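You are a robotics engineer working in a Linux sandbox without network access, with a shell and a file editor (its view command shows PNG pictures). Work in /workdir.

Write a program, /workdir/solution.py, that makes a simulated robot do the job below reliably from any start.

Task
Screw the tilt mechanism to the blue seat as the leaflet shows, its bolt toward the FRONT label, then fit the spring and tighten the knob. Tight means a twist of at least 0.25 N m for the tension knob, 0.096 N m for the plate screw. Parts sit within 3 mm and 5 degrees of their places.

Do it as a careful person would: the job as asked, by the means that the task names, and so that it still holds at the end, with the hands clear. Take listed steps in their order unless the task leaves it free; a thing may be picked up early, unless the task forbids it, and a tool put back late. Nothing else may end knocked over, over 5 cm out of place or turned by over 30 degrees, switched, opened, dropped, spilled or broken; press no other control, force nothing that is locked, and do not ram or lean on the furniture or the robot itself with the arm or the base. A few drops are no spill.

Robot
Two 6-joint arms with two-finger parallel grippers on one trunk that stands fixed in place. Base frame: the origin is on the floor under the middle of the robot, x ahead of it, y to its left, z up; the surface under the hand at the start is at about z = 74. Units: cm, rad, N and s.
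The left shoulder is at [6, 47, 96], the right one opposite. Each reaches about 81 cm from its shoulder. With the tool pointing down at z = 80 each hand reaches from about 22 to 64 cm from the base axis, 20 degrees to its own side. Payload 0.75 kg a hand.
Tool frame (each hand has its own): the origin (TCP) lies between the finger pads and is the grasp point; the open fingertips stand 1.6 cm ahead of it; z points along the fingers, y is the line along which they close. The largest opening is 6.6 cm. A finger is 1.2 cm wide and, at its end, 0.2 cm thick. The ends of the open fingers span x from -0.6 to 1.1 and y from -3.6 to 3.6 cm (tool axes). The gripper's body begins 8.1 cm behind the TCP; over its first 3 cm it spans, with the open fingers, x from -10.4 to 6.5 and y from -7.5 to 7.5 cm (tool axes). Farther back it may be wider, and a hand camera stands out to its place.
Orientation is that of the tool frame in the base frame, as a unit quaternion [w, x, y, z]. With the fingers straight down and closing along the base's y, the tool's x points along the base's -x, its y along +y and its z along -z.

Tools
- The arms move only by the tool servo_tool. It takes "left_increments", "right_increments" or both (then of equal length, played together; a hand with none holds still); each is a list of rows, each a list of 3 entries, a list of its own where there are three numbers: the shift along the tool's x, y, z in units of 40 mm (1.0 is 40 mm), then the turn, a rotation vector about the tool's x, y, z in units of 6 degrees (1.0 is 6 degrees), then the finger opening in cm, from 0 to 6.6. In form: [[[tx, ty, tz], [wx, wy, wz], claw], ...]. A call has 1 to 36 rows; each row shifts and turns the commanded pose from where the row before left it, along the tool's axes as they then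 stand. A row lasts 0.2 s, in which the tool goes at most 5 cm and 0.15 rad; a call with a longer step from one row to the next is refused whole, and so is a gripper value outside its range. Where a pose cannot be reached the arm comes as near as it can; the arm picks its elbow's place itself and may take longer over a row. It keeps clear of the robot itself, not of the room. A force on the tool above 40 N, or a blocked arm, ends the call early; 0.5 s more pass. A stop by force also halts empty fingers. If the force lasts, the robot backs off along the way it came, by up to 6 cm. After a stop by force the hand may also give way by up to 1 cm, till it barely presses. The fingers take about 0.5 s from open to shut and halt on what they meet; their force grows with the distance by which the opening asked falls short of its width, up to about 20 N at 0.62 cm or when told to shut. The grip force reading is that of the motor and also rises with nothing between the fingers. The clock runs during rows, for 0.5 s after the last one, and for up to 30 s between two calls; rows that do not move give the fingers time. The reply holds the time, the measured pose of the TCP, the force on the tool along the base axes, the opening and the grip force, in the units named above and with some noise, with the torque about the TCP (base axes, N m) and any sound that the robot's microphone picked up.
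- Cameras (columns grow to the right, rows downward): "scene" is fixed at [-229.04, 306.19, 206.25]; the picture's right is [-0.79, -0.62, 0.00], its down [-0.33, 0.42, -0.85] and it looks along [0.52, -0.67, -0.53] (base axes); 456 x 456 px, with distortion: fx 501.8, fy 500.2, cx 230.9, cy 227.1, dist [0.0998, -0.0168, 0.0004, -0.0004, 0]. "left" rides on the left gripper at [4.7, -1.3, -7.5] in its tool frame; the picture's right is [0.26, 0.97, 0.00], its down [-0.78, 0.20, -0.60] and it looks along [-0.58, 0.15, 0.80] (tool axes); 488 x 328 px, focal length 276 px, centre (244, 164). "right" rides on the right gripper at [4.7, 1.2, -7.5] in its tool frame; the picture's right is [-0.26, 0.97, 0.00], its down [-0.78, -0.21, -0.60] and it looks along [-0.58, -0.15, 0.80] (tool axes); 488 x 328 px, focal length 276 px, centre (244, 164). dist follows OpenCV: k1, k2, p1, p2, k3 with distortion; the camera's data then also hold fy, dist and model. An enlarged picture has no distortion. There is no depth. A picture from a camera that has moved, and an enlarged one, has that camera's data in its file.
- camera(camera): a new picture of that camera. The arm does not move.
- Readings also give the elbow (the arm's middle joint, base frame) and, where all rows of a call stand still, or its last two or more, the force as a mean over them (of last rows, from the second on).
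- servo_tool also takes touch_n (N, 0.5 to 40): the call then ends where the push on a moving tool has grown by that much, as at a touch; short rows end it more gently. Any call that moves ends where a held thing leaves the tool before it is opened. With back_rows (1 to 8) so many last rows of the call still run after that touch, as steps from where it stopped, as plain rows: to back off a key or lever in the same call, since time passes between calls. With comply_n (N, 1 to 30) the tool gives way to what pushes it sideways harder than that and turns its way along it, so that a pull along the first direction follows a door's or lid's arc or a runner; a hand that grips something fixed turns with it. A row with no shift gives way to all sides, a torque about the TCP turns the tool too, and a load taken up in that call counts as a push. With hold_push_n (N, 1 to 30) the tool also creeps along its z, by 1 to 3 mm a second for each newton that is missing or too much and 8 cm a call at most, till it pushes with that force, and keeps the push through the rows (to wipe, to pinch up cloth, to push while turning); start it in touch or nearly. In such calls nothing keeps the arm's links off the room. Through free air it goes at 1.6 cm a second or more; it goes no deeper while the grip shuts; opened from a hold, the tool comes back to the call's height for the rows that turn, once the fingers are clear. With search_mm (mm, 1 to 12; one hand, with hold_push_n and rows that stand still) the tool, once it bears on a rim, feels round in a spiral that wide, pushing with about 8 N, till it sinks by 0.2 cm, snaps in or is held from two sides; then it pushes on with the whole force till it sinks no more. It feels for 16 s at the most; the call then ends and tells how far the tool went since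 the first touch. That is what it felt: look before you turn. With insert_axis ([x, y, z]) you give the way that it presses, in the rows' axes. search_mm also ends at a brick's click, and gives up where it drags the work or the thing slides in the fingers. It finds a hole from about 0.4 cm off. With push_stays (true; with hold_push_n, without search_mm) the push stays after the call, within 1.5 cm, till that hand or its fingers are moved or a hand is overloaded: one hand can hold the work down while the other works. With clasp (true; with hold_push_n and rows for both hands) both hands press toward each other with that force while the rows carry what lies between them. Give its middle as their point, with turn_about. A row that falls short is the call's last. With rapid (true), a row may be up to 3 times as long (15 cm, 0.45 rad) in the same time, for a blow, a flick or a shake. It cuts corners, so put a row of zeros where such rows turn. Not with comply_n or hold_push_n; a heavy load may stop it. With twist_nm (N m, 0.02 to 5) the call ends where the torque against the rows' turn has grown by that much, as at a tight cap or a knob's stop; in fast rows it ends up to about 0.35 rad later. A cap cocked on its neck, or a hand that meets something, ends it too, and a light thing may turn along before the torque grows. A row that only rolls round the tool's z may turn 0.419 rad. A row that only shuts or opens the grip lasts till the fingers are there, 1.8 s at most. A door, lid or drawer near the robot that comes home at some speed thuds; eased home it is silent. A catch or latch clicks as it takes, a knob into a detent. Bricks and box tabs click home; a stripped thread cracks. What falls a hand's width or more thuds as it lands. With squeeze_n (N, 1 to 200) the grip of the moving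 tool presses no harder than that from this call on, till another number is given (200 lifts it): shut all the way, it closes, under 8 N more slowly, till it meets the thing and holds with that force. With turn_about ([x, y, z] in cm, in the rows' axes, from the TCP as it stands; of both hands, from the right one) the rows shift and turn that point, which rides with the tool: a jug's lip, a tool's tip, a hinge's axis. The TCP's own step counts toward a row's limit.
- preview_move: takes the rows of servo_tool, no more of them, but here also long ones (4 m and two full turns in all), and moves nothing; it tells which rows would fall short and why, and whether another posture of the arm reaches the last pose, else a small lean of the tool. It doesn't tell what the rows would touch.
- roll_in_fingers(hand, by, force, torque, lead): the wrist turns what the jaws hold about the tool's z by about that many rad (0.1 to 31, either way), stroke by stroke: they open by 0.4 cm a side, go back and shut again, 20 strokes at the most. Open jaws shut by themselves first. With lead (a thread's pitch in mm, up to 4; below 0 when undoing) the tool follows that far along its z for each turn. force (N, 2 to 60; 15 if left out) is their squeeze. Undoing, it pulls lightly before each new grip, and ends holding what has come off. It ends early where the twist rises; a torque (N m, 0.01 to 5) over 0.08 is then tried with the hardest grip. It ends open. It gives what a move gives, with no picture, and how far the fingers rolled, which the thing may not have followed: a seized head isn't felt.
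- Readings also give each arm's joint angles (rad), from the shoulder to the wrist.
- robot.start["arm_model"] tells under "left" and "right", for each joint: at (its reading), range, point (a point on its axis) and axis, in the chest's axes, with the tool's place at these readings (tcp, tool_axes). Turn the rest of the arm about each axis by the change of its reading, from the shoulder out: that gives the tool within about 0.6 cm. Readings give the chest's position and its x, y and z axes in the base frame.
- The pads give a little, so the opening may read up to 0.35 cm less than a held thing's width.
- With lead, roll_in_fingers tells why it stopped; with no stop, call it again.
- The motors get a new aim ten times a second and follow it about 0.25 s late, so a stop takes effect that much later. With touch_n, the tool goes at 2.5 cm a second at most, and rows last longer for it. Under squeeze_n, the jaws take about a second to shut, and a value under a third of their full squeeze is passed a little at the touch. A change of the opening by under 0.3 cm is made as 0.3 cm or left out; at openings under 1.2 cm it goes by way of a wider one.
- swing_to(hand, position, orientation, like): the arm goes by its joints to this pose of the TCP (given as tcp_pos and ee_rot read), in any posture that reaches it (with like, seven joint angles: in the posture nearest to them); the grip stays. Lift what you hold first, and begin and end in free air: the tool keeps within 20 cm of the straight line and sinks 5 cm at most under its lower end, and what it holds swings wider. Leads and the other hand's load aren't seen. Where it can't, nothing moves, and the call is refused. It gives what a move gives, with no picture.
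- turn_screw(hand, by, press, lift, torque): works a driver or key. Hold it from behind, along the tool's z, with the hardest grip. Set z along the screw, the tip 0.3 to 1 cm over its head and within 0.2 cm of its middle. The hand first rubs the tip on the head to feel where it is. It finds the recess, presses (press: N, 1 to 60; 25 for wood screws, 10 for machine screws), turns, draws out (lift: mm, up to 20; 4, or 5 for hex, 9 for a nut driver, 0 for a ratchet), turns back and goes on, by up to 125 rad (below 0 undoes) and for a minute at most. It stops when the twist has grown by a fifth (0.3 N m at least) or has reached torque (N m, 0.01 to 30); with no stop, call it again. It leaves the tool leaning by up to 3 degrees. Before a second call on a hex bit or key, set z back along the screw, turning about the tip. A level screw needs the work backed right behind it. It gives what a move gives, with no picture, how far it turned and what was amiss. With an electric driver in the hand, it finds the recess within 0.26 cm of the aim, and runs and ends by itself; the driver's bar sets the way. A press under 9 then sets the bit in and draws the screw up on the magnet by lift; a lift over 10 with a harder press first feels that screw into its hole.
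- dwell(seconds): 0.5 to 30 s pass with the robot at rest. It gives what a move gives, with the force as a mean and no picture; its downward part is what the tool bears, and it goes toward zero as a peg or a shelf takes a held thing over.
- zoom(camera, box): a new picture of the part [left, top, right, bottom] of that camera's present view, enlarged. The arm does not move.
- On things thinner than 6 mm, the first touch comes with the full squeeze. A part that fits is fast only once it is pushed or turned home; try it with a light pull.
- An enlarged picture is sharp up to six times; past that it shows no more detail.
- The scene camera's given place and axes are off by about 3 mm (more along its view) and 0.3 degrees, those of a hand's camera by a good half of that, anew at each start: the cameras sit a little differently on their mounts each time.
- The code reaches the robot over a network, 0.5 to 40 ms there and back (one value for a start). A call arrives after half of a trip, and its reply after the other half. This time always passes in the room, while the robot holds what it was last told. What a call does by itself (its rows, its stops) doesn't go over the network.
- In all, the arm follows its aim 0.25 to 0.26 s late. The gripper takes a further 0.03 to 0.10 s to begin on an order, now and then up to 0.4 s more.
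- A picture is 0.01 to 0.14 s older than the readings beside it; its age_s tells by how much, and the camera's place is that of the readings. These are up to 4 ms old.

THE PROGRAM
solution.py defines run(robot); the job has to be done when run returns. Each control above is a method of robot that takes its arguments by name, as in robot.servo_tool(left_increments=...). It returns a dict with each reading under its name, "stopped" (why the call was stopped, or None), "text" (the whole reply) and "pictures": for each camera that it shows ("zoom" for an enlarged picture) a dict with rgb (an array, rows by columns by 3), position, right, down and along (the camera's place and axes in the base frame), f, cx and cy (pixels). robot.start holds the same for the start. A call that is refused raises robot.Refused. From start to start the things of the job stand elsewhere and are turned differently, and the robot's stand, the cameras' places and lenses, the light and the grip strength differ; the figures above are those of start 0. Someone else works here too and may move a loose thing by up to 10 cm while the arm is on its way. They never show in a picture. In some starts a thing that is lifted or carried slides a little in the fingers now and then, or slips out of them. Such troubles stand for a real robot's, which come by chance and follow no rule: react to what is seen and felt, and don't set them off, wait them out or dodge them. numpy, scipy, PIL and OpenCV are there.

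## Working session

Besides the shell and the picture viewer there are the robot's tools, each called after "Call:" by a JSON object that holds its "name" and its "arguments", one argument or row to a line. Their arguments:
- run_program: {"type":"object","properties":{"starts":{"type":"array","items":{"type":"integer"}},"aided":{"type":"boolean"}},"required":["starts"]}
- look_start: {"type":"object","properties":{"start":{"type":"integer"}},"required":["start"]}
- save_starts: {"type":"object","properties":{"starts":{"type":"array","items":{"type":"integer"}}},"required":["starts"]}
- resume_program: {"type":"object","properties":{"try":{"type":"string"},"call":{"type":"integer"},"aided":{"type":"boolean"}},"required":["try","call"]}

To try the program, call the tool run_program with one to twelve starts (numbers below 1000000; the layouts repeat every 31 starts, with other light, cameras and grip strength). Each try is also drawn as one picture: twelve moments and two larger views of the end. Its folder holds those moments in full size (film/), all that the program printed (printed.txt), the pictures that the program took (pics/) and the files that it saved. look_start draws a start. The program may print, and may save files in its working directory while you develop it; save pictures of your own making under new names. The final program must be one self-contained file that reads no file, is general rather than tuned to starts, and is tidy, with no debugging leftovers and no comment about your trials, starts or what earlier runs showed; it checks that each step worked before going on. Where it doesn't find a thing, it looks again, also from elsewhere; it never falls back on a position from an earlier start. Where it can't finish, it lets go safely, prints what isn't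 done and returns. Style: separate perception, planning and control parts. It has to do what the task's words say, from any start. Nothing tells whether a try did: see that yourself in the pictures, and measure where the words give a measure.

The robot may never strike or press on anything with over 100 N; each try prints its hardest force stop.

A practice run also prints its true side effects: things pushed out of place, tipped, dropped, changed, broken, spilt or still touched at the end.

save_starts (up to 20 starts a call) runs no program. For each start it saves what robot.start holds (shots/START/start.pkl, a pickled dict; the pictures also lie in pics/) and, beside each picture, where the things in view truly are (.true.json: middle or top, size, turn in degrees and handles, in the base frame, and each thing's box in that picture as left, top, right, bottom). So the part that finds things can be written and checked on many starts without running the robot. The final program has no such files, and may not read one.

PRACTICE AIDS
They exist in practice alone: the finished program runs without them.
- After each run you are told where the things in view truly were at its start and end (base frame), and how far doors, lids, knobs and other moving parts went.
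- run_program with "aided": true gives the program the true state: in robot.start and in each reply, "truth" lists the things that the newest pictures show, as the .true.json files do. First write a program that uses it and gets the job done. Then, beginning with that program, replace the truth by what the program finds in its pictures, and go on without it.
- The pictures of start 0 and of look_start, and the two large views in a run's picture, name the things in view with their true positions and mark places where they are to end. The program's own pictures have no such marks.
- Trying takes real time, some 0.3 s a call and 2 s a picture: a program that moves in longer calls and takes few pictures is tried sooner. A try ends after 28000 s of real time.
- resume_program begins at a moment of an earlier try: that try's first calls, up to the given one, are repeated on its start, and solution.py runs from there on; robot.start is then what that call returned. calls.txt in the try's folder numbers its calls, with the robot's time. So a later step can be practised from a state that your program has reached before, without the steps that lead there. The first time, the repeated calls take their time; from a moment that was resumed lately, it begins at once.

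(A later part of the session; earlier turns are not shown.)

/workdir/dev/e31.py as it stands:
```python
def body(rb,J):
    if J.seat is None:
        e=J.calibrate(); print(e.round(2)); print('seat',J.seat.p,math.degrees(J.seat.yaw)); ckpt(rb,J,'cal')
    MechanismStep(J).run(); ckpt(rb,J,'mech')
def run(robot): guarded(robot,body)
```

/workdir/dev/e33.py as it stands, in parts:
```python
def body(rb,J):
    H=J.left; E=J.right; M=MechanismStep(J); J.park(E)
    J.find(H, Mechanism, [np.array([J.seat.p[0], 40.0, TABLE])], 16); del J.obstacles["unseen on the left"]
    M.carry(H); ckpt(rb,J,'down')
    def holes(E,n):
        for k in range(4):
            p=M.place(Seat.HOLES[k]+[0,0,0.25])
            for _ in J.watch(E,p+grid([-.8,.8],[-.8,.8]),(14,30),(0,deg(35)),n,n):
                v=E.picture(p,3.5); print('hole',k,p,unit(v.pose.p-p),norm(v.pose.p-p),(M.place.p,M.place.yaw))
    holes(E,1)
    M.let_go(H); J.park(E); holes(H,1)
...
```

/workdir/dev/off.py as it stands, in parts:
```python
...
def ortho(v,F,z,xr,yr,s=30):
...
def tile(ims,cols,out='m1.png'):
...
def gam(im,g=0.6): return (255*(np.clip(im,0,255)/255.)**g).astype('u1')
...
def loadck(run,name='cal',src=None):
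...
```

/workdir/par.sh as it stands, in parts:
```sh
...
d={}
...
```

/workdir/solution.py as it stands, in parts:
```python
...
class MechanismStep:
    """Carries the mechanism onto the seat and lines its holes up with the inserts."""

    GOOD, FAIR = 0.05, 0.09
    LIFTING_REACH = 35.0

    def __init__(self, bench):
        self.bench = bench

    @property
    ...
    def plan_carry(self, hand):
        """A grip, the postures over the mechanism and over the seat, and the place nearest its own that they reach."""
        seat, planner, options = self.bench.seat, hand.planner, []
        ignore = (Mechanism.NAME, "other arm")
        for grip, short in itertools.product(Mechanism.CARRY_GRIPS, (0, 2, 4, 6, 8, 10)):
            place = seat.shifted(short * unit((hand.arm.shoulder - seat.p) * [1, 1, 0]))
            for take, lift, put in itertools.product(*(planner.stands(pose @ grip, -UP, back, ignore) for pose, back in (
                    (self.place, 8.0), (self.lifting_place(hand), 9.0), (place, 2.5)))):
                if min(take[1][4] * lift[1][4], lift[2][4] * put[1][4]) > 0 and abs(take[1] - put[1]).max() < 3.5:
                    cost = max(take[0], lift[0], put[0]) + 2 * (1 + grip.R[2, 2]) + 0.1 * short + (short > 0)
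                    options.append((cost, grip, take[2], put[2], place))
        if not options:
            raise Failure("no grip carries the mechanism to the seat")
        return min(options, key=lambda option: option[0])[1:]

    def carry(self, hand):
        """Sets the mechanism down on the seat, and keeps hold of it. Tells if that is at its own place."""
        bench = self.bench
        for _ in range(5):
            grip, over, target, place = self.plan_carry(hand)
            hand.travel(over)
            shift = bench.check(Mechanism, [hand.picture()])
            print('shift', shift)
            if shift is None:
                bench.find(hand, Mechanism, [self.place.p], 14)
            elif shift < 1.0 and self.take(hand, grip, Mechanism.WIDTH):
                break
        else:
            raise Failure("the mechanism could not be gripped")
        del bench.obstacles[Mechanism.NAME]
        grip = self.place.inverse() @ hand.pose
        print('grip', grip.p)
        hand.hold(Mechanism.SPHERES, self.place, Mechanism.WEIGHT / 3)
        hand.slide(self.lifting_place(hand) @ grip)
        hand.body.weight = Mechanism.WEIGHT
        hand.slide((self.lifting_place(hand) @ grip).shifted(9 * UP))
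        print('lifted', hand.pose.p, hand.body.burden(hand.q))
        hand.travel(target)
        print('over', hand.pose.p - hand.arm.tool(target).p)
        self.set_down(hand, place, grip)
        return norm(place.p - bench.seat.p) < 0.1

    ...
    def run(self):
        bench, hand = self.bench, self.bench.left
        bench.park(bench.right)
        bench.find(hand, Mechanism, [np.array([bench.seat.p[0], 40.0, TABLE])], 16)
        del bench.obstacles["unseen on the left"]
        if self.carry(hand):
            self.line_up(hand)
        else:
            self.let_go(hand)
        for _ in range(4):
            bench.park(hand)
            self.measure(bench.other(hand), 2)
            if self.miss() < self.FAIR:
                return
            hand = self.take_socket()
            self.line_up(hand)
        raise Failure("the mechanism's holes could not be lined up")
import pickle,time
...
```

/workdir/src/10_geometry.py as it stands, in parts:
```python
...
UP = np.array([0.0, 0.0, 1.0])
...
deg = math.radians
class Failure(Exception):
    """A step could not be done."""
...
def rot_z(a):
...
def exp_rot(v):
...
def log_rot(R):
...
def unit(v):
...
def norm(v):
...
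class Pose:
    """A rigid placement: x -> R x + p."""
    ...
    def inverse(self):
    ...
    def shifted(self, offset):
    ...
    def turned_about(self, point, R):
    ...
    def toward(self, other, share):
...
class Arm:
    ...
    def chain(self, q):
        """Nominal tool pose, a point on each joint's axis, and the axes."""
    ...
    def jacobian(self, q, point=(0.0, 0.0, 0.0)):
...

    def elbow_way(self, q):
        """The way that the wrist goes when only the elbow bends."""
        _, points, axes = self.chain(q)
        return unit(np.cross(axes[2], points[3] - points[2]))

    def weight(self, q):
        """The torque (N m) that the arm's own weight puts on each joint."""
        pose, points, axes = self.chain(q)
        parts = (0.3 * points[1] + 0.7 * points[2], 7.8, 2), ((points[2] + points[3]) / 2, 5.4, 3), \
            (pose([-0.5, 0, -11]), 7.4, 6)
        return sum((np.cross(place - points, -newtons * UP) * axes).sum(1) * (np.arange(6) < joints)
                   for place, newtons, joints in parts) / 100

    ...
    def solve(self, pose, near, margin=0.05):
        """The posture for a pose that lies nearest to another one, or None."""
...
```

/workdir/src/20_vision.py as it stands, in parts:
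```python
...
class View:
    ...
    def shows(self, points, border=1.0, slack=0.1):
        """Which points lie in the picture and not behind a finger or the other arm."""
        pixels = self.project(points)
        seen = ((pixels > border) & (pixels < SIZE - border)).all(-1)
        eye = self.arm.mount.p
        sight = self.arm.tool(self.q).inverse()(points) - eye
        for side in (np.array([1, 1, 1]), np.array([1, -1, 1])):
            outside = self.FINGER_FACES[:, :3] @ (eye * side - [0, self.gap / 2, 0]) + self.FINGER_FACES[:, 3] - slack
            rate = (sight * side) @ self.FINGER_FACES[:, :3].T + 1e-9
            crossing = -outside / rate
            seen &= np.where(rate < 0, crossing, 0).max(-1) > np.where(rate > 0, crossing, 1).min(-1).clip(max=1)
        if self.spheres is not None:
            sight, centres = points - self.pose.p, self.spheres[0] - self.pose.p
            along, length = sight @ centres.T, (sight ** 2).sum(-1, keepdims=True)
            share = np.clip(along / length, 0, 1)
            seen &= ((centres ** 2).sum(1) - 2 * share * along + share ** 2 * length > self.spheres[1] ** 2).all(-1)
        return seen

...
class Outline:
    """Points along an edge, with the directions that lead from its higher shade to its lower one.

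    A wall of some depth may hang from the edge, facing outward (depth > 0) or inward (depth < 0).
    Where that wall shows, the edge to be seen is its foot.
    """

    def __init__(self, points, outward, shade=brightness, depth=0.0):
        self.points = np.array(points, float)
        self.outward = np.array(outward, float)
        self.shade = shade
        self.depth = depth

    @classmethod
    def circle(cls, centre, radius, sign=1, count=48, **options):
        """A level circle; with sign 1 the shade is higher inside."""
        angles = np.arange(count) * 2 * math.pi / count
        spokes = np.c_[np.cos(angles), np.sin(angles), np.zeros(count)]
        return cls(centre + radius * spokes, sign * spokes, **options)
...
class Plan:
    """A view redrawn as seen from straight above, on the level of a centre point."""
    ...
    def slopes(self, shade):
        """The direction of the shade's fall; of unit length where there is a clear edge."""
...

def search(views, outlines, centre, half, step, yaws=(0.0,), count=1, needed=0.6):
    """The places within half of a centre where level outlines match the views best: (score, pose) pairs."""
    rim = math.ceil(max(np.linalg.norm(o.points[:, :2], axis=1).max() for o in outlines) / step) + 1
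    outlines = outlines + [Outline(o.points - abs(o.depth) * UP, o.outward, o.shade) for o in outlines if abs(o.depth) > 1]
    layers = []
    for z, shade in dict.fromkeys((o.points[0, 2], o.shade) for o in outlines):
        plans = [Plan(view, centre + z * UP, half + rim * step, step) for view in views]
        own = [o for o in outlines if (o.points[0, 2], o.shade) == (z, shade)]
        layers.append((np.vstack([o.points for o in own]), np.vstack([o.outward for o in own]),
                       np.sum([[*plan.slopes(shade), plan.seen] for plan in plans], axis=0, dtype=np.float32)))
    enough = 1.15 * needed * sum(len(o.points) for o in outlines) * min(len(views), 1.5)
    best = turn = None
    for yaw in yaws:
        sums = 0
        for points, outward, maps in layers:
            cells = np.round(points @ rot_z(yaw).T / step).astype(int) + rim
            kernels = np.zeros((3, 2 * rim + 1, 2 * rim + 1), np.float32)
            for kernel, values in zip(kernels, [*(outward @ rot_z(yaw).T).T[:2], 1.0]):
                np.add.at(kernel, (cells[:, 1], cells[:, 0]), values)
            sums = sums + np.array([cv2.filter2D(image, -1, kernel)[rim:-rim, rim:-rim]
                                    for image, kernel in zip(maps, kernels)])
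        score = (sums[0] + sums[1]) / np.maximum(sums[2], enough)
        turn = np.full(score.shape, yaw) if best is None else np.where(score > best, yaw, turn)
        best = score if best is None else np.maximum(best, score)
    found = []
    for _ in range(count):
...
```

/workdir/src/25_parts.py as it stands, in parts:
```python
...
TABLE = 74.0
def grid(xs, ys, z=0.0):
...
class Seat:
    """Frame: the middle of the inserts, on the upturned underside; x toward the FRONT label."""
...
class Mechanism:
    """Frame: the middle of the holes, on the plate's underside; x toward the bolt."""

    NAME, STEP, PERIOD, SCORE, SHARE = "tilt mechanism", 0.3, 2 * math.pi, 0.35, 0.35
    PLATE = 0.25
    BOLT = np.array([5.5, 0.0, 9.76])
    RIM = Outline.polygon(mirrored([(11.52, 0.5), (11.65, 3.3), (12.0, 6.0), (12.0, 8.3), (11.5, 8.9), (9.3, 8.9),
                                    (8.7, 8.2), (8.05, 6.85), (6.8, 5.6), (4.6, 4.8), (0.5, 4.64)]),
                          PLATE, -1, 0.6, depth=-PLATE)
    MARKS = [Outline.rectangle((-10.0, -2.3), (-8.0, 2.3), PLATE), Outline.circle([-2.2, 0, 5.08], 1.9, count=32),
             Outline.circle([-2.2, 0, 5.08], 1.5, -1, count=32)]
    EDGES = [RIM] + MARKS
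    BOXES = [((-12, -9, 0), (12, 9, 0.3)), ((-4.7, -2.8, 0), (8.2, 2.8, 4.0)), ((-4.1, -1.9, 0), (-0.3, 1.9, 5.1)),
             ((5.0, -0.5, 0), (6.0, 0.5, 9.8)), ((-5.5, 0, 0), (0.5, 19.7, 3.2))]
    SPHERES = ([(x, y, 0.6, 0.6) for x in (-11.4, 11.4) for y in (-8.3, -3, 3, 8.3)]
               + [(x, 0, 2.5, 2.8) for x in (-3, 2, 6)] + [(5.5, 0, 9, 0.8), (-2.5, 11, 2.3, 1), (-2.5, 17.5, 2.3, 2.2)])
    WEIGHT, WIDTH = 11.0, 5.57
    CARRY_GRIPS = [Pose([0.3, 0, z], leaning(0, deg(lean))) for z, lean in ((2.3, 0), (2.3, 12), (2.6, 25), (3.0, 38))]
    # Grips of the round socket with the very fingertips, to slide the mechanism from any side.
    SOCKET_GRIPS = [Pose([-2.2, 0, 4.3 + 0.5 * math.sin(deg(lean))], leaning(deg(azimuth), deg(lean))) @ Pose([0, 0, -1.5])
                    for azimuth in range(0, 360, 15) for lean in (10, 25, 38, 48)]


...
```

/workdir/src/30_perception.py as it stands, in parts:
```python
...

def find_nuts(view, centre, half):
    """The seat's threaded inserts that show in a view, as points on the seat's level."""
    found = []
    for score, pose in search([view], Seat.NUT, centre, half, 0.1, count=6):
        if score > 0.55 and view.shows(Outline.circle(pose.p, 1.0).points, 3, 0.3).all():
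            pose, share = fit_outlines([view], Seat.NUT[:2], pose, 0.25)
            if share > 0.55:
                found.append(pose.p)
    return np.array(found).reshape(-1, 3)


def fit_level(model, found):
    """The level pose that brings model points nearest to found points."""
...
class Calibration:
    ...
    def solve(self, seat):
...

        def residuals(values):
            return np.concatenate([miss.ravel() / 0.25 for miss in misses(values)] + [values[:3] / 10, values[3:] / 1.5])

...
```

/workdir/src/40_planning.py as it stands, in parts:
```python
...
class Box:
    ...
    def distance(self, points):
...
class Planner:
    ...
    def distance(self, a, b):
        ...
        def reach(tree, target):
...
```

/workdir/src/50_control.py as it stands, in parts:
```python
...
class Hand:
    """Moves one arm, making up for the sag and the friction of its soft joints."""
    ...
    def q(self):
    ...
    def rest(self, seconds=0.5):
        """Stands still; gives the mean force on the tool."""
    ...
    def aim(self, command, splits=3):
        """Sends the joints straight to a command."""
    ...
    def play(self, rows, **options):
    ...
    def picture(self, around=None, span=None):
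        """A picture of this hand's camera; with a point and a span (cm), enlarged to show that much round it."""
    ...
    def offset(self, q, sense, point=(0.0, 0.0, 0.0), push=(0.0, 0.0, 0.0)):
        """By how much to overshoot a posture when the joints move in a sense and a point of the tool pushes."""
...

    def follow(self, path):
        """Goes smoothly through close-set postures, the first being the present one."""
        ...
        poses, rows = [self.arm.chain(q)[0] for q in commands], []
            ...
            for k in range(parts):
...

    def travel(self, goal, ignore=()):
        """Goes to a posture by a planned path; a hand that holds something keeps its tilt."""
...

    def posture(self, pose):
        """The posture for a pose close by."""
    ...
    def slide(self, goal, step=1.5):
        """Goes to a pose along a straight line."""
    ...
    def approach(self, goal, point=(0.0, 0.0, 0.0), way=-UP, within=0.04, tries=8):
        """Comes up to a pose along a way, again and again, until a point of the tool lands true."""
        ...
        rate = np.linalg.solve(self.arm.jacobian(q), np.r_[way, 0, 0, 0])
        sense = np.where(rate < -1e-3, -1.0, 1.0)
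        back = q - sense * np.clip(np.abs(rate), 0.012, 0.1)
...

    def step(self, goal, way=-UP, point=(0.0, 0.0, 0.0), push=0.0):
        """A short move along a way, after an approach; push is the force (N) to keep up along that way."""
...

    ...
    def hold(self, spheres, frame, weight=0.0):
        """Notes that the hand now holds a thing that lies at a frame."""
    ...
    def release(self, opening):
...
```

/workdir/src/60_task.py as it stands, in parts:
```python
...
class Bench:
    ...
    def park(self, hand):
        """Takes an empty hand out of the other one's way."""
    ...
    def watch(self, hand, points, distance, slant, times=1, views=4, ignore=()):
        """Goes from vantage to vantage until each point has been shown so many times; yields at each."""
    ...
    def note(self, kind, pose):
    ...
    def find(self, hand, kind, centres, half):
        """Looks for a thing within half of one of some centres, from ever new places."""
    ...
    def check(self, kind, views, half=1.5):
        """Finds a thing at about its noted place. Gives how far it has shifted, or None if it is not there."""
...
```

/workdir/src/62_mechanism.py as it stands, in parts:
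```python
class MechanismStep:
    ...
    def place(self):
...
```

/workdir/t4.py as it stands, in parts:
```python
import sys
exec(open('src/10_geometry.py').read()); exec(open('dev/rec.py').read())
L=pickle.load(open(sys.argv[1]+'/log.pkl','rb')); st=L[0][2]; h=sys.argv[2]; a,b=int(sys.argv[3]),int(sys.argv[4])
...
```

View /workdir/m1.png

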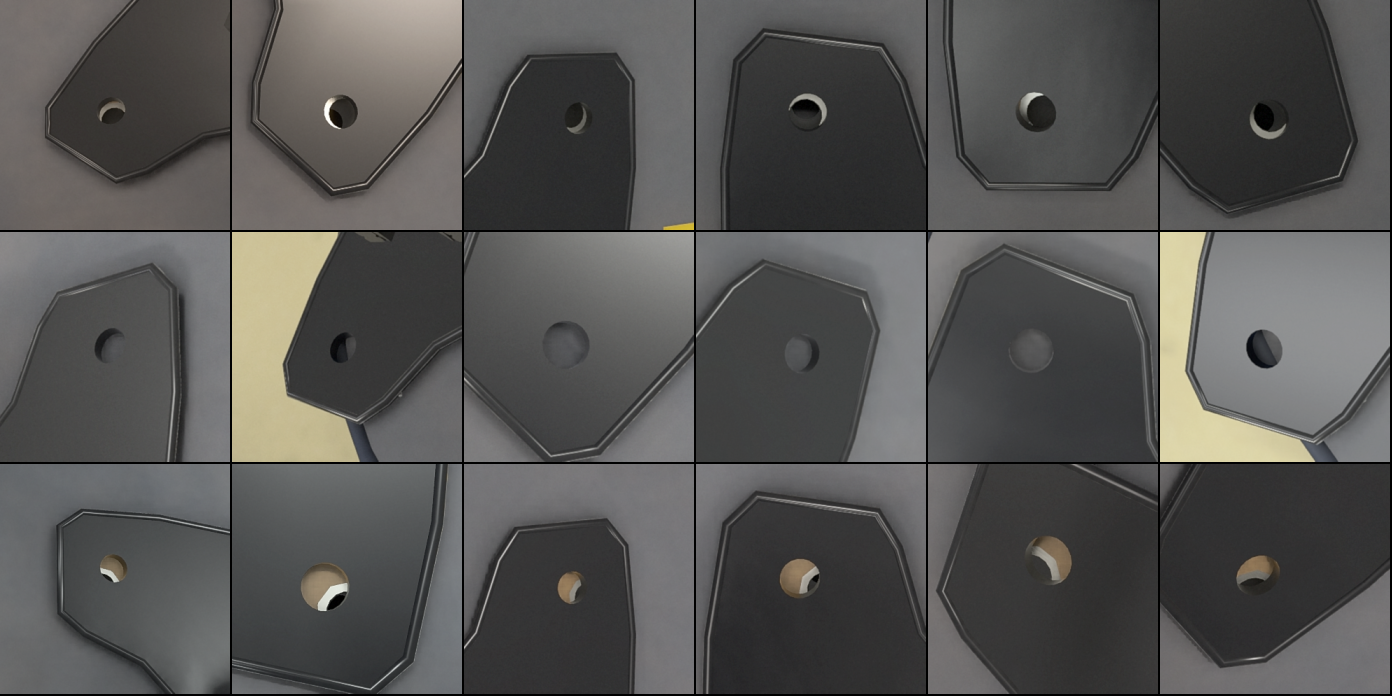

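```bash
cd /workdir; python - <<'E'
s=open('src/20_vision.py').read()
s=s.replace('''    A wall of some depth may hang from the edge, facing outward (depth > 0) or inward (depth < 0).
    Where that wall shows, the edge to be seen is its foot.
    """

    def __init__(self, points, outward, shade=brightness, depth=0.0):''','''    A wall of some depth may hang from the edge, facing outward (depth > 0) or inward (depth < 0).
    Where that wall shows, the edge to be seen is its foot. A glossy edge may be brighter on either side.
    """

    def __init__(self, points, outward, shade=brightness, depth=0.0, glossy=False):''')
s=s.replace('''        self.depth = depth

''','''        self.depth = depth
        self.glossy = glossy

    def part(self, which):
        return Outline(self.points[which], self.outward[which], self.shade, self.depth, self.glossy)

''',1)
s=s.replace('''    for z, shade in dict.fromkeys((o.points[0, 2], o.shade) for o in outlines):
        plans = [Plan(view, centre + z * UP, half + rim * step, step) for view in views]
        own = [o for o in outlines if (o.points[0, 2], o.shade) == (z, shade)]
        layers.append((np.vstack([o.points for o in own]), np.vstack([o.outward for o in own]),
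                       np.sum([[*plan.slopes(shade), plan.seen] for plan in plans], axis=0, dtype=np.float32)))''','''    for z, shade, glossy in dict.fromkeys((o.points[0, 2], o.shade, o.glossy) for o in outlines):
        plans = [Plan(view, centre + z * UP, half + rim * step, step) for view in views]
        own = [o for o in outlines if (o.points[0, 2], o.shade, o.glossy) == (z, shade, glossy)]
        maps = [[*facing(*plan.slopes(shade), glossy), plan.seen] for plan in plans]
        layers.append((np.vstack([o.points for o in own]), np.vstack([o.outward for o in own]), glossy,
                       np.sum(maps, axis=0, dtype=np.float32)))''')
s=s.replace("for points, outward, maps in layers:","for points, outward, glossy, maps in layers:")
s=s.replace("[*(outward @ rot_z(yaw).T).T[:2], 1.0]","[*facing(*(outward @ rot_z(yaw).T).T[:2], glossy), 1.0]")
s=s.replace('''def search(views''','''def facing(x, y, glossy):
    """A direction; for glossy edges with its angle doubled, so that opposite directions agree."""
    return (x * x - y * y, 2 * x * y) if glossy else (x, y)


def search(views''')
open('src/20_vision.py','w').write(s)
s=open('src/30_perception.py').read()
s=s.replace('''def find_nuts(''','''def find_hole(view, centre, half):
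    """The middle of a hole in the plate, on the seat's level; None if none shows."""
    top, foot = (Outline.circle([0, 0, z], Mechanism.HOLE, count=90, glossy=True) for z in (Mechanism.PLATE, 0.0))
    far_side = foot.outward @ (view.pose.p - centre) < -0.3 * norm((view.pose.p - centre)[:2])
    score, pose = search([view], [top, foot.part(far_side)], centre, half, 0.015)[0]
    print('      hole score %.2f' % score)
    return pose.p if score > 0.22 else None


def bore_shows(view, hole, nut):
    """Tells if an insert's bore shows through a hole in the plate, at about its expected place."""
    rim = Outline.circle([0, 0, 0], 0.29, -1, count=60)
    sight = (view.pose.p - nut) / (view.pose.p - nut)[2]
    through = [np.linalg.norm((nut + rim.points + z * sight - hole)[:, :2], axis=1) for z in (0, Mechanism.PLATE)]
    rim = rim.part(np.max(through, axis=0) < Mechanism.HOLE - 0.04)
    if len(rim.points) > 15:
        score, pose = search([view], [rim], nut, 0.1, 0.015)[0]
        print('      bore %.2f' % score, len(rim.points), pose.p - nut)
    return len(rim.points) > 15 and search([view], [rim], nut, 0.1, 0.015)[0][0] > 0.6


def find_nuts(''')
open('src/30_perception.py','w').write(s)
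s=open('src/25_parts.py').read()
s=s.replace("    PLATE = 0.25\n","    PLATE, HOLE = 0.25, 0.425\n")
open('src/25_parts.py','w').write(s)
E
cat > t24.py <<'E'
exec(open('dev/off.py').read())
import re
ims=[]
for r in ('052_start8','053_start1','054_start4'):
    J,V,L=loadck('runs/'+r,'down','runs/'+r) if 0 else loadck('runs/'+r,'cal','runs/049'+r[3:])
    F=[];K=[]
    for l in open('runs/'+r+'/o.txt'):
        m=re.match(r'#(\d+) hole (\d) \[([^\]]*)\]',l)
        if m:
            v=V[int(m[1])]; k=int(m[2]); c=np.array(m[3].split(),float); c[2]=Seat.TOP
            p=find_hole(v,c,0.9); print(r,k,v.arm.name,p-c, 'to nut',p-J.seat(Seat.HOLES[k]),bore_shows(v,p,J.seat(Seat.HOLES[k]))); F.append(p); K.append(k)
            im=ortho(v,Pose(p),0.25,(-.8,.8),(-.8,.8),130); im=gam(im,0.6)
            for a in np.arange(0,6.28,0.3): cv2.circle(im,(int(104+0.425*130*math.cos(a)),int(104+0.425*130*math.sin(a))),1,(0,255,0),-1)
            ims.append(im)
    P=fit_level(Seat.HOLES[K],np.array(F)); print((P(Seat.HOLES[K])-F)[:,:2].round(2).tolist())
tile(ims,7)
E
python t24.py
```

```text
      hole score 0.35
      bore 0.70 48 [0.045 0.075 0.   ]
052_start8 2 right [-0.03  -0.045  0.   ] to nut [ 0.052 -0.068  0.   ] True
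      hole score 0.40
      bore 0.78 35 [0.105 0.045 0.   ]
052_start8 3 right [-0.015  0.18   0.   ] to nut [-0.003  0.161  0.   ] True
      hole score 0.33
      bore 0.61 44 [-0.06  -0.105  0.   ]
052_start8 0 left [0.045 0.18  0.   ] to nut [0.054 0.11  0.   ] True
      hole score 0.32
      bore 0.81 37 [0.06 0.   0.  ]
052_start8 1 left [0.09 0.09 0.  ] to nut [0.17  0.016 0.   ] True
      hole score 0.41
      bore 0.87 30 [0.045 0.045 0.   ]
052_start8 2 left [0.03  0.165 0.   ] to nut [0.112 0.142 0.   ] True
      hole score 0.32
      bore 0.85 47 [0.03  0.015 0.   ]
052_start8 3 left [0.    0.135 0.   ] to nut [0.012 0.116 0.   ] True
[[0.05, 0.16], [0.03, -0.06], [-0.03, -0.06], [-0.07, 0.03], [-0.01, -0.05], [0.02, -0.02]]
      hole score 0.36
053_start1 0 right [-0.015  0.06   0.   ] to nut [-6.353  4.869  0.   ] False
      hole score 0.31
053_start1 2 right [-0.06  0.    0.  ] to nut [-6.639  4.644  0.   ] False
      hole score 0.30
053_start1 3 right [-0.135  0.105  0.   ] to nut [-6.477  4.744  0.   ] False
      hole score 0.31
053_start1 0 left [-0.15   0.075  0.   ] to nut [-6.488  4.884  0.   ] False
      hole score 0.29
053_start1 1 left [-0.09  0.18  0.  ] to nut [-6.665  4.994  0.   ] False
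      hole score 0.46
053_start1 2 left [-0.135  0.255  0.   ] to nut [-6.714  4.899  0.   ] False
      hole score 0.36
053_start1 3 left [-0.12  0.21  0.  ] to nut [-6.462  4.849  0.   ] False
[[-0.1, 0.06], [-0.03, 0.13], [0.02, 0.03], [0.04, 0.04], [0.0, -0.06], [0.05, -0.12], [0.01, -0.08]]
      hole score 0.34
054_start4 2 right [0.015 0.315 0.   ] to nut [0.239 0.465 0.   ] False
      hole score 0.32
      bore 0.79 20 [0.   0.03 0.  ]
054_start4 3 right [-0.36  0.27  0.  ] to nut [0.094 0.424 0.   ] True
      hole score 0.31
      bore 0.93 16 [-0.03  0.06  0.  ]
054_start4 0 left [-0.18   0.105  0.   ] to nut [0.27  0.424 0.   ] True
      hole score 0.40
054_start4 1 left [0.045 0.21  0.   ] to nut [0.265 0.524 0.   ] False
      hole score 0.30
      bore 0.91 21 [0.015 0.045 0.   ]
054_start4 2 left [-0.09   0.255  0.   ] to nut [0.134 0.405 0.   ] True
      hole score 0.26
      bore 0.85 20 [0.   0.03 0.  ]
054_start4 3 left [-0.165  0.18   0.   ] to nut [0.289 0.334 0.   ] True
[[-0.04, -0.04], [0.14, -0.0], [-0.04, 0.02], [-0.07, -0.08], [0.07, 0.02], [-0.06, 0.09]]
```

View /workdir/m1.png

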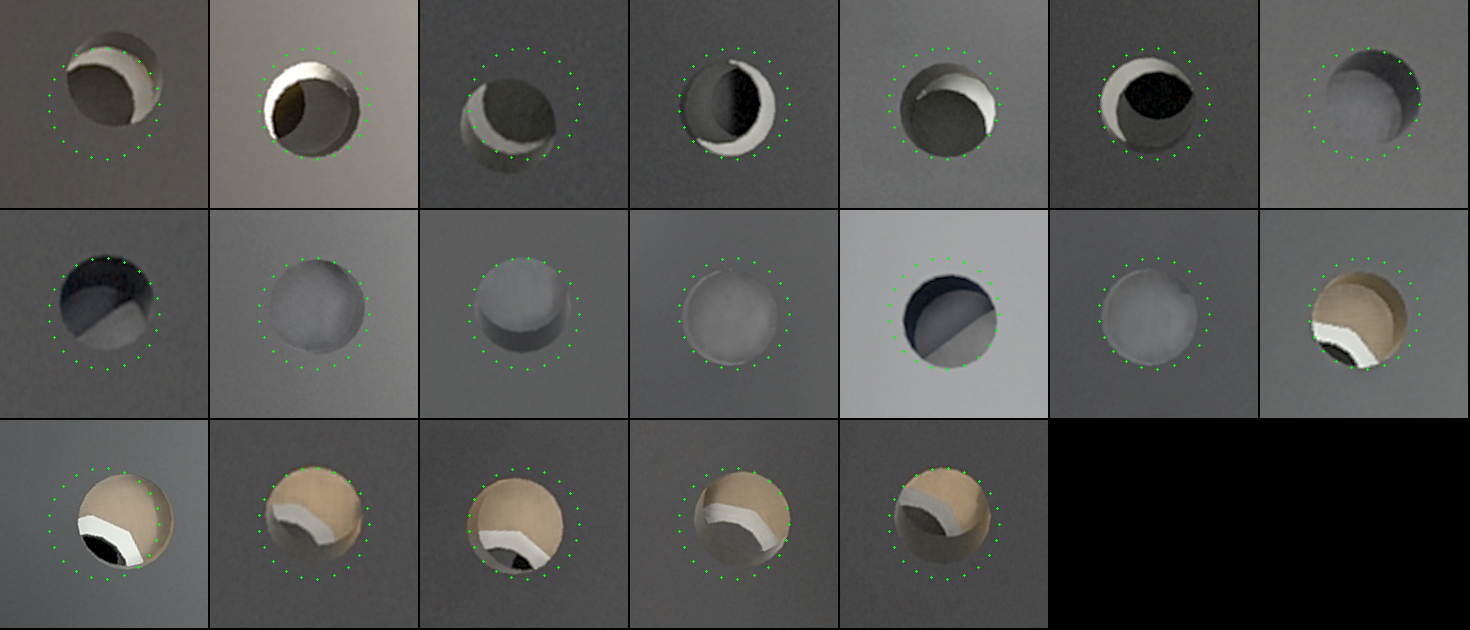

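```bash
cd /workdir; cat > t27.py <<'E'
exec(open('dev/off.py').read())
import re
D=[]
for r in ('052_start8','053_start1','054_start4'):
    J,V,L=loadck('runs/'+r,'cal','runs/049'+r[3:])
    for l in open('runs/'+r+'/o.txt'):
        m=re.match(r'#(\d+) hole (\d) \[([^\]]*)\]',l)
        if m: c=np.array(m[3].split(),float); c[2]=Seat.TOP; D.append((V[int(m[1])],c))
for R in (0.34,0.35,0.36,0.37,0.38,0.39):
  for T in (0.2,0.25,0.3):
    S=[]
    for view,centre in D:
        top, foot = (Outline.circle([0, 0, z], R, count=90, glossy=True) for z in (T, 0.0))
        far_side = foot.outward @ (view.pose.p - centre) < -0.3 * norm((view.pose.p - centre)[:2])
        S.append(search([view], [top, foot.part(far_side)], centre, 0.6, 0.015)[0][0])
    print(R,T,round(np.mean(S),3),np.round(S,2).min())
E
python t27.py
```

```text
0.34 0.2 0.543 0.41
0.34 0.25 0.547 0.41
0.34 0.3 0.535 0.41
0.35 0.2 0.574 0.42
0.35 0.25 0.601 0.43
0.35 0.3 0.582 0.42
0.36 0.2 0.603 0.45
0.36 0.25 0.645 0.47
0.36 0.3 0.649 0.48
0.37 0.2 0.597 0.43
0.37 0.25 0.644 0.49
0.37 0.3 0.666 0.47
0.38 0.2 0.57 0.41
0.38 0.25 0.594 0.44
0.38 0.3 0.632 0.44
0.39 0.2 0.486 0.29
0.39 0.25 0.488 0.37
0.39 0.3 0.495 0.36
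```

```bash
cd /workdir; sed -i 's/PLATE, HOLE = 0.25, 0.425/PLATE, HOLE = 0.28, 0.367/' src/25_parts.py; sed -i 's/score > 0.22 else None/score > 0.36 else None/' src/30_perception.py; python t24.py | grep -v '^   *hole'
cat > src/62_mechanism.py <<'E'


class MechanismStep:
    """Carries the mechanism onto the seat and lines its holes up with the inserts."""

    GOOD, FAIR = 0.055, 0.085
    LIFTING_REACH = 35.0

    def __init__(self, bench):
        self.bench = bench
        self.hand = bench.left

    @property
    def place(self):
        return self.bench.places[Mechanism]

    def lifting_place(self):
        """Where the mechanism is near enough to the shoulder to be lifted high."""
        out = (self.place.p - self.hand.arm.shoulder) * [1, 1, 0]
        return self.place.shifted(-unit(out) * max(0.0, norm(out) - self.LIFTING_REACH))

    def plan_carry(self):
        """A grip, the postures over the mechanism and over the seat, and the place nearest its own that they reach."""
        seat, hand, options = self.bench.seat, self.hand, []
        for grip, short in itertools.product(Mechanism.HOUSING_GRIPS, (0, 2, 4, 6, 8, 10)):
            place = seat.shifted(short * unit((hand.arm.shoulder - seat.p) * [1, 1, 0]))
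            stands = (hand.planner.stands(pose @ grip, -UP, back, [Mechanism.NAME])
                      for pose, back in ((self.place, 8.0), (self.lifting_place(), 9.0), (place, 2.5)))
            for take, lift, put in itertools.product(*stands):
                if min(take[1][4] * lift[1][4], lift[2][4] * put[1][4]) > 0 and abs(take[1] - put[1]).max() < 3.5:
                    cost = max(take[0], lift[0], put[0]) + 2 * (1 + grip.R[2, 2]) + 0.1 * short + (short > 0)
                    options.append((cost, grip, take[2], put[2], place))
        if not options:
            raise Failure("no grip carries the mechanism to the seat")
        return min(options, key=lambda option: option[0])[1:]

    def plan_shift(self):
        """A grip that reaches from where the mechanism lies on the seat to its place, its width, and the posture over it."""
        planner, options = self.hand.planner, []
        for grips, width, ignore, cost in ((Mechanism.HOUSING_GRIPS, Mechanism.WIDTH, [Mechanism.NAME], 0),
                                           (Mechanism.SOCKET_GRIPS, Mechanism.SOCKET, [], 1.5)):
            for grip in grips:
                takes, puts = (planner.stands(pose @ grip, -UP, 4.0, ignore) for pose in (self.place, self.bench.seat))
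                options += [(max(take[0], put[0]) + 2 * (1 + grip.R[2, 2]) + cost * (1 + abs(grip.R[1, 1])), grip, width, take[2])
                            for take in takes for put in puts if abs(take[1] - put[1]).max() < 1.5]
        if not options:
            raise Failure("no grip reaches the mechanism on the seat")
        return min(options, key=lambda option: option[0])[1:]

    def take(self, grip, width):
        """Grips the mechanism from just above; gives the grip as it came out, or None."""
        hand = self.hand
        hand.approach((self.place @ grip).shifted(2.5 * UP), within=0.05, tries=4)
        hand.slide(self.place @ grip, 0.6)
        before = hand.pose.p
        if abs(hand.grip(0.0) - width) > 0.3:
            print('gap', hand.gap)
            self.let_go()
            return None
        print('gap', hand.gap, before - (self.place @ grip).p, hand.pose.p - (self.place @ grip).p)
        hand.hold(Mechanism.SPHERES, self.place, Mechanism.WEIGHT)
        return self.place.inverse() @ hand.pose

    def let_go(self):
        self.hand.release(Hand.OPEN)
        self.hand.slide(self.hand.pose.shifted(4 * UP))

    def carry(self):
        """Brings the mechanism from the table onto the seat."""
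        bench, hand = self.bench, self.hand
        for _ in range(5):
            grip, over, target, place = self.plan_carry()
            hand.travel(over)
            shift = bench.check(Mechanism, [hand.picture()])
            if shift is None:
                bench.find(hand, Mechanism, [self.place.p], 14)
            elif shift < 1.0 and (grip := self.take(grip, Mechanism.WIDTH)):
                break
        else:
            raise Failure("the mechanism could not be gripped")
        del bench.obstacles[Mechanism.NAME]
        hand.body.weight = Mechanism.WEIGHT / 3
        hand.slide(self.lifting_place() @ grip)
        hand.body.weight = Mechanism.WEIGHT
        hand.slide((self.lifting_place() @ grip).shifted(9 * UP))
        hand.travel(target)
        self.set_down(place, grip)

    def shift(self):
        """Lifts the mechanism just off the seat and sets it down at its place."""
        grip, width, over = self.plan_shift()
        print('shift', grip.R[:, 2], width)
        self.hand.travel(over)
        if grip := self.take(grip, width):
            self.hand.bend(-0.025)
            self.set_down(self.bench.seat, grip)

    def set_down(self, place, grip):
        """So far out the shoulder can only sink: it goes first, a slight tilt makes up for its miss, the elbow goes last."""
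        hand = self.hand
        axis = hand.arm.chain(hand.posture(place @ grip))[2][1]
        postures = [hand.arm.solve((place @ grip).turned_about(place.p, exp_rot(tilt * axis)), hand.q, 0.0)
                    for tilt in np.linspace(-0.025, 0.025, 51)]
        hover = np.array([0, 0, -0.025, 0, 0, 0])
        ahead = hand.posture(place @ grip) + hover - [0, 0.002, 0, 0, 0, 0]
        if ahead[1] > hand.q[1] + 0.004:
            hand.follow(np.linspace(hand.q, ahead, 4 + int(hand.planner.distance(hand.q, ahead))))
        k = min(range(len(postures)), key=lambda i: 1 if postures[i] is None else abs(postures[i][1] - hand.q[1]))
        goal = postures[k]
        print('tilt', k - 25, hand.q - goal)
        hand.trim(goal, [0, 3, 4, 5])
        print('trimmed', hand.q - goal)
        hand.bend(goal[2] - hand.q[2] - 0.001)
        print('bent', hand.q - goal, hand.rest(), (hand.pose @ grip.inverse()).p - place.p, (hand.pose @ grip.inverse()).yaw - place.yaw)
        lies = hand.pose @ grip.inverse()
        self.bench.note(Mechanism, Pose([*lies.p[:2], Seat.TOP], rot_z(lies.yaw)))
        self.let_go()

    def measure(self):
        """Finds the mechanism on the seat by its holes; gives how far the worst one lies from its insert."""
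        bench, hand, model, found = self.bench, self.hand, [], []
        for hole in Seat.HOLES:
            spot = self.place(hole)
            for _ in bench.watch(hand, spot + grid([-1, 1], [-1, 1], 0.3), (14, 24), (0, deg(25)), 3, 3):
                view = hand.picture(spot, 3.5)
                point = find_hole(view, spot, 1.0)
                if point is not None:
                    print('   hole', point - spot, bore_shows(view, point, bench.seat(hole)))
                    model.append(hole)
                    found.append(point)
                    break
        if len(found) < 3:
            raise Failure("the mechanism's holes are not seen")
        bench.note(Mechanism, fit_level(np.array(model), np.array(found)))
        print('residual', (self.place(model) - found)[:, :2].round(2).tolist(), self.place.p - bench.seat.p, self.place.yaw - bench.seat.yaw)
        return np.linalg.norm(self.place(Seat.HOLES) - bench.seat(Seat.HOLES), axis=1).max()

    def run(self):
        bench = self.bench
        bench.park(bench.right)
        bench.find(self.hand, Mechanism, [np.array([bench.seat.p[0], 40.0, TABLE])], 16)
        del bench.obstacles["unseen on the left"]
        self.carry()
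        for attempt in range(8):
            miss = self.measure()
            print('MISS', miss)
            if miss < (self.GOOD if attempt < 4 else self.FAIR):
                return
            self.shift()
        raise Failure("the mechanism's holes could not be lined up")
E
python - <<'E'
s=open('src/25_parts.py').read()
s=s.replace("CARRY_GRIPS","HOUSING_GRIPS").replace("WEIGHT, WIDTH = 11.0, 5.57","WEIGHT, WIDTH, SOCKET = 11.0, 5.57, 3.75")
open('src/25_parts.py','w').write(s)
s=open('src/10_geometry.py').read()
a=s.index("    def elbow_way"); b=s.index("    def weight(")
s=s[:a]+s[b:]
open('src/10_geometry.py','w').write(s)
s=open('src/50_control.py').read()
s=s.replace("rate < -1e-3","rate < 0")
s=s.replace('''    def step(self''','''    def trim(self, q, joints, within=0.025, tries=8):
        """Brings some joints to a posture's values, each from one side, and again those that miss; the rest stay put."""
        lever = np.linalg.norm(self.arm.jacobian(q)[:3], axis=0).clip(13)
        chosen = np.isin(np.arange(6), joints)
        for attempt in range(tries):
            off = chosen & (np.abs(q - self.q) * lever > within * (1 + 0.1 * attempt))
            print('      trim', ((self.q - q) * lever).round(3))
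            if not off.any():
                break
            self.aim(np.where(off, q - 0.008 + self.offset(q, -1), self.command))
            self.aim(np.where(off, q + self.offset(q, 1), self.command))
            self.bias += off * (q - self.q) / (attempt + 1.2)

    def bend(self, angle):
        """Bends the elbow slowly; the other joints stay put."""
        goal = self.q + [0, 0, angle, 0, 0, 0]
        change = (goal + self.offset(goal, np.sign(angle)) - self.command) * [0, 0, 1, 0, 0, 0]
        self.lead(np.linspace(self.command, self.command + change, 7))

    def step(self''')
a=s.index("    def follow("); b=s.index("    def travel(")
s=s[:a]+'''    def lead(self, commands):
        """Sends the joints smoothly through close-set commands, the first being the present one."""
        poses, rows = [self.arm.chain(q)[0] for q in commands], []
        for i, (a, b) in enumerate(zip(poses, poses[1:])):
            ease = 2 if i in (0, len(poses) - 2) else 1
            parts = ease * math.ceil(max(norm(b.p - a.p) / 3, norm(log_rot(a.R.T @ b.R)) / 0.12, 0.1))
            for k in range(parts):
                step = a.toward(b, k / parts).inverse() @ a.toward(b, (k + 1) / parts)
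                rows.append([(step.p / 4).tolist(), (log_rot(step.R) / deg(6)).tolist(), self.opening])
        self.command = commands[-1]
        self.play(rows)

    def follow(self, path):
        """Goes smoothly through close-set postures, the first being the present one."""
        self.lead([self.command] + [b + self.offset(b, np.clip((b - a) / 0.002, -1, 1)) for a, b in zip(path, path[1:])])

'''+s[b:]
open('src/50_control.py','w').write(s)
E
./par.sh cal dev/e31.py runs/049_start{1,2,4,8}
```

```text
      bore 0.99 22 [0.045 0.06  0.   ]
052_start8 2 right [0.045 0.135 0.   ] to nut [0.127 0.112 0.   ] True
      bore 0.83 27 [0.015 0.075 0.   ]
052_start8 3 right [-0.03  0.15  0.  ] to nut [-0.018  0.131  0.   ] True
      bore 0.94 27 [-0.015 -0.045  0.   ]
052_start8 0 left [-0.075  0.03   0.   ] to nut [-0.066 -0.04   0.   ] True
      bore 0.97 31 [0.06  0.015 0.   ]
052_start8 1 left [0.045 0.06  0.   ] to nut [ 0.125 -0.014  0.   ] True
      bore 0.98 23 [0.06 0.03 0.  ]
052_start8 2 left [0.045 0.105 0.   ] to nut [0.127 0.082 0.   ] True
      bore 0.97 32 [0.015 0.045 0.   ]
052_start8 3 left [-0.045  0.135  0.   ] to nut [-0.033  0.116  0.   ] True
[[0.01, -0.01], [-0.02, -0.02], [0.02, 0.03], [0.0, -0.01], [0.01, 0.02], [-0.01, -0.01]]
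053_start1 0 right [0.03 0.09 0.  ] to nut [-6.308  4.899  0.   ] False
053_start1 2 right [-0.06  0.06  0.  ] to nut [-6.639  4.704  0.   ] False
053_start1 3 right [-0.12   0.165  0.   ] to nut [-6.462  4.804  0.   ] False
053_start1 0 left [-0.18   0.165  0.   ] to nut [-6.518  4.974  0.   ] False
053_start1 1 left [-0.12   0.135  0.   ] to nut [-6.695  4.949  0.   ] False
053_start1 2 left [-0.09  0.18  0.  ] to nut [-6.669  4.824  0.   ] False
053_start1 3 left [-0.18  0.18  0.  ] to nut [-6.522  4.819  0.   ] False
[[-0.14, 0.04], [-0.03, 0.09], [0.01, -0.02], [0.07, -0.03], [0.03, -0.01], [0.0, -0.03], [0.07, -0.03]]
054_start4 2 right [-0.03   0.255  0.   ] to nut [0.194 0.405 0.   ] False
054_start4 3 right [-0.195  0.3    0.   ] to nut [0.259 0.454 0.   ] False
054_start4 0 left [-0.18   0.195  0.   ] to nut [0.27  0.514 0.   ] False
054_start4 1 left [-0.03  0.21  0.  ] to nut [0.19  0.524 0.   ] False
054_start4 2 left [-0.03  0.3   0.  ] to nut [0.194 0.45  0.   ] False
054_start4 3 left [-0.18  0.27  0.  ] to nut [0.274 0.424 0.   ] False
[[-0.01, 0.04], [0.02, -0.01], [0.0, -0.01], [-0.01, -0.02], [-0.01, -0.01], [0.0, 0.02]]runs/049_start1 call 98
runs/049_start2 call 98
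runs/049_start4 call 104
runs/049_start8 call 104
```

Call:
{"name": "resume_program", "arguments": {
  "try": "runs/049_start8",
  "call": 104,
  "aided": true
}}

```text
start 8: the program ran to its end; ended at 174 s after 37 calls; force stops 0; side effects: none; picture: runs/055_start8/film.png
truly, at the start (base frame, cm): blue typist seat middle [41.3, -1.5, 76.9], turned -93.0 degrees; tilt mechanism middle [46.1, 38.0, 78.9], turned -72.0 degrees; tension spring middle [37.7, -23.9, 76.0], turned -92.0 degrees; tension knob middle [37.1, -34.1, 76.4], turned 41.0 degrees; electric cross screwdriver middle [46.6, -41.3, 89.9], turned -93.0 degrees; way bar (green end pushed in: it drives in; red: o middle [46.1, -41.2, 84.8], slid to 0.5 (shut -0.5, open 0.5); cross screwdriver middle [47.0, -32.9, 84.1], turned -93.0 degrees; tool block middle [46.9, -37.0, 77.5], turned -93.0 degrees; screw block middle [26.6, -33.6, 75.0], turned -78.0 degrees; leaflet middle [77.0, 3.8, 87.3], turned -94.0 degrees
truly, at the end (base frame, cm): blue typist seat middle [41.3, -1.5, 76.9], turned -93.0 degrees; tilt mechanism middle [44.8, 38.7, 78.9], turned -71.0 degrees; tension spring middle [37.7, -23.9, 76.0], turned -92.0 degrees; tension knob middle [37.1, -34.1, 76.4], turned 41.0 degrees; electric cross screwdriver middle [46.6, -41.3, 89.9], turned -93.0 degrees; way bar (green end pushed in: it drives in; red: o middle [46.1, -41.2, 84.8], slid to 0.5 (shut -0.5, open 0.5); cross screwdriver middle [47.0, -32.9, 84.1], turned -93.0 degrees; tool block middle [46.9, -37.0, 77.5], turned -93.0 degrees; screw block middle [26.6, -33.6, 75.0], turned -78.0 degrees
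truly, parts that move: way bar (green end pushed in: it drives in; red: o slides from -5 (shut) to 5 (open) mm: 5 at the start, 5 to 5 on the way, 5 at the end
Dropped('left hand: stopped in row 8 (left hand): the held thing left the tool; the commanded pose is now the measured one')
```

```bash
cd /workdir; cat > sh.sh <<'E'
#!/bin/bash
# sh.sh N [pattern to drop] : shows the log of a run
for d in runs/$1*; do echo "== $d"; grep -v '^    \|^  File\|^$' $d/o.txt | grep -v "${2:-@@@}" | sed 's/  */ /g' | cut -c1-${W:-150} | tail -${N:-70}; done
E
chmod +x sh.sh; ./sh.sh 055 'hole score\|bore '
```

```text
== runs/055_start8
#139 gap 5.59 [-0.139 -0.029 0.005] [-0.076 0.001 -0.042]
#141 Traceback (most recent call last):
<run_path>.Dropped: left hand: stopped in row 8 (left hand): the held thing left the tool; the commanded pose is now the measured one
#141 real 39 s, 38 calls
```

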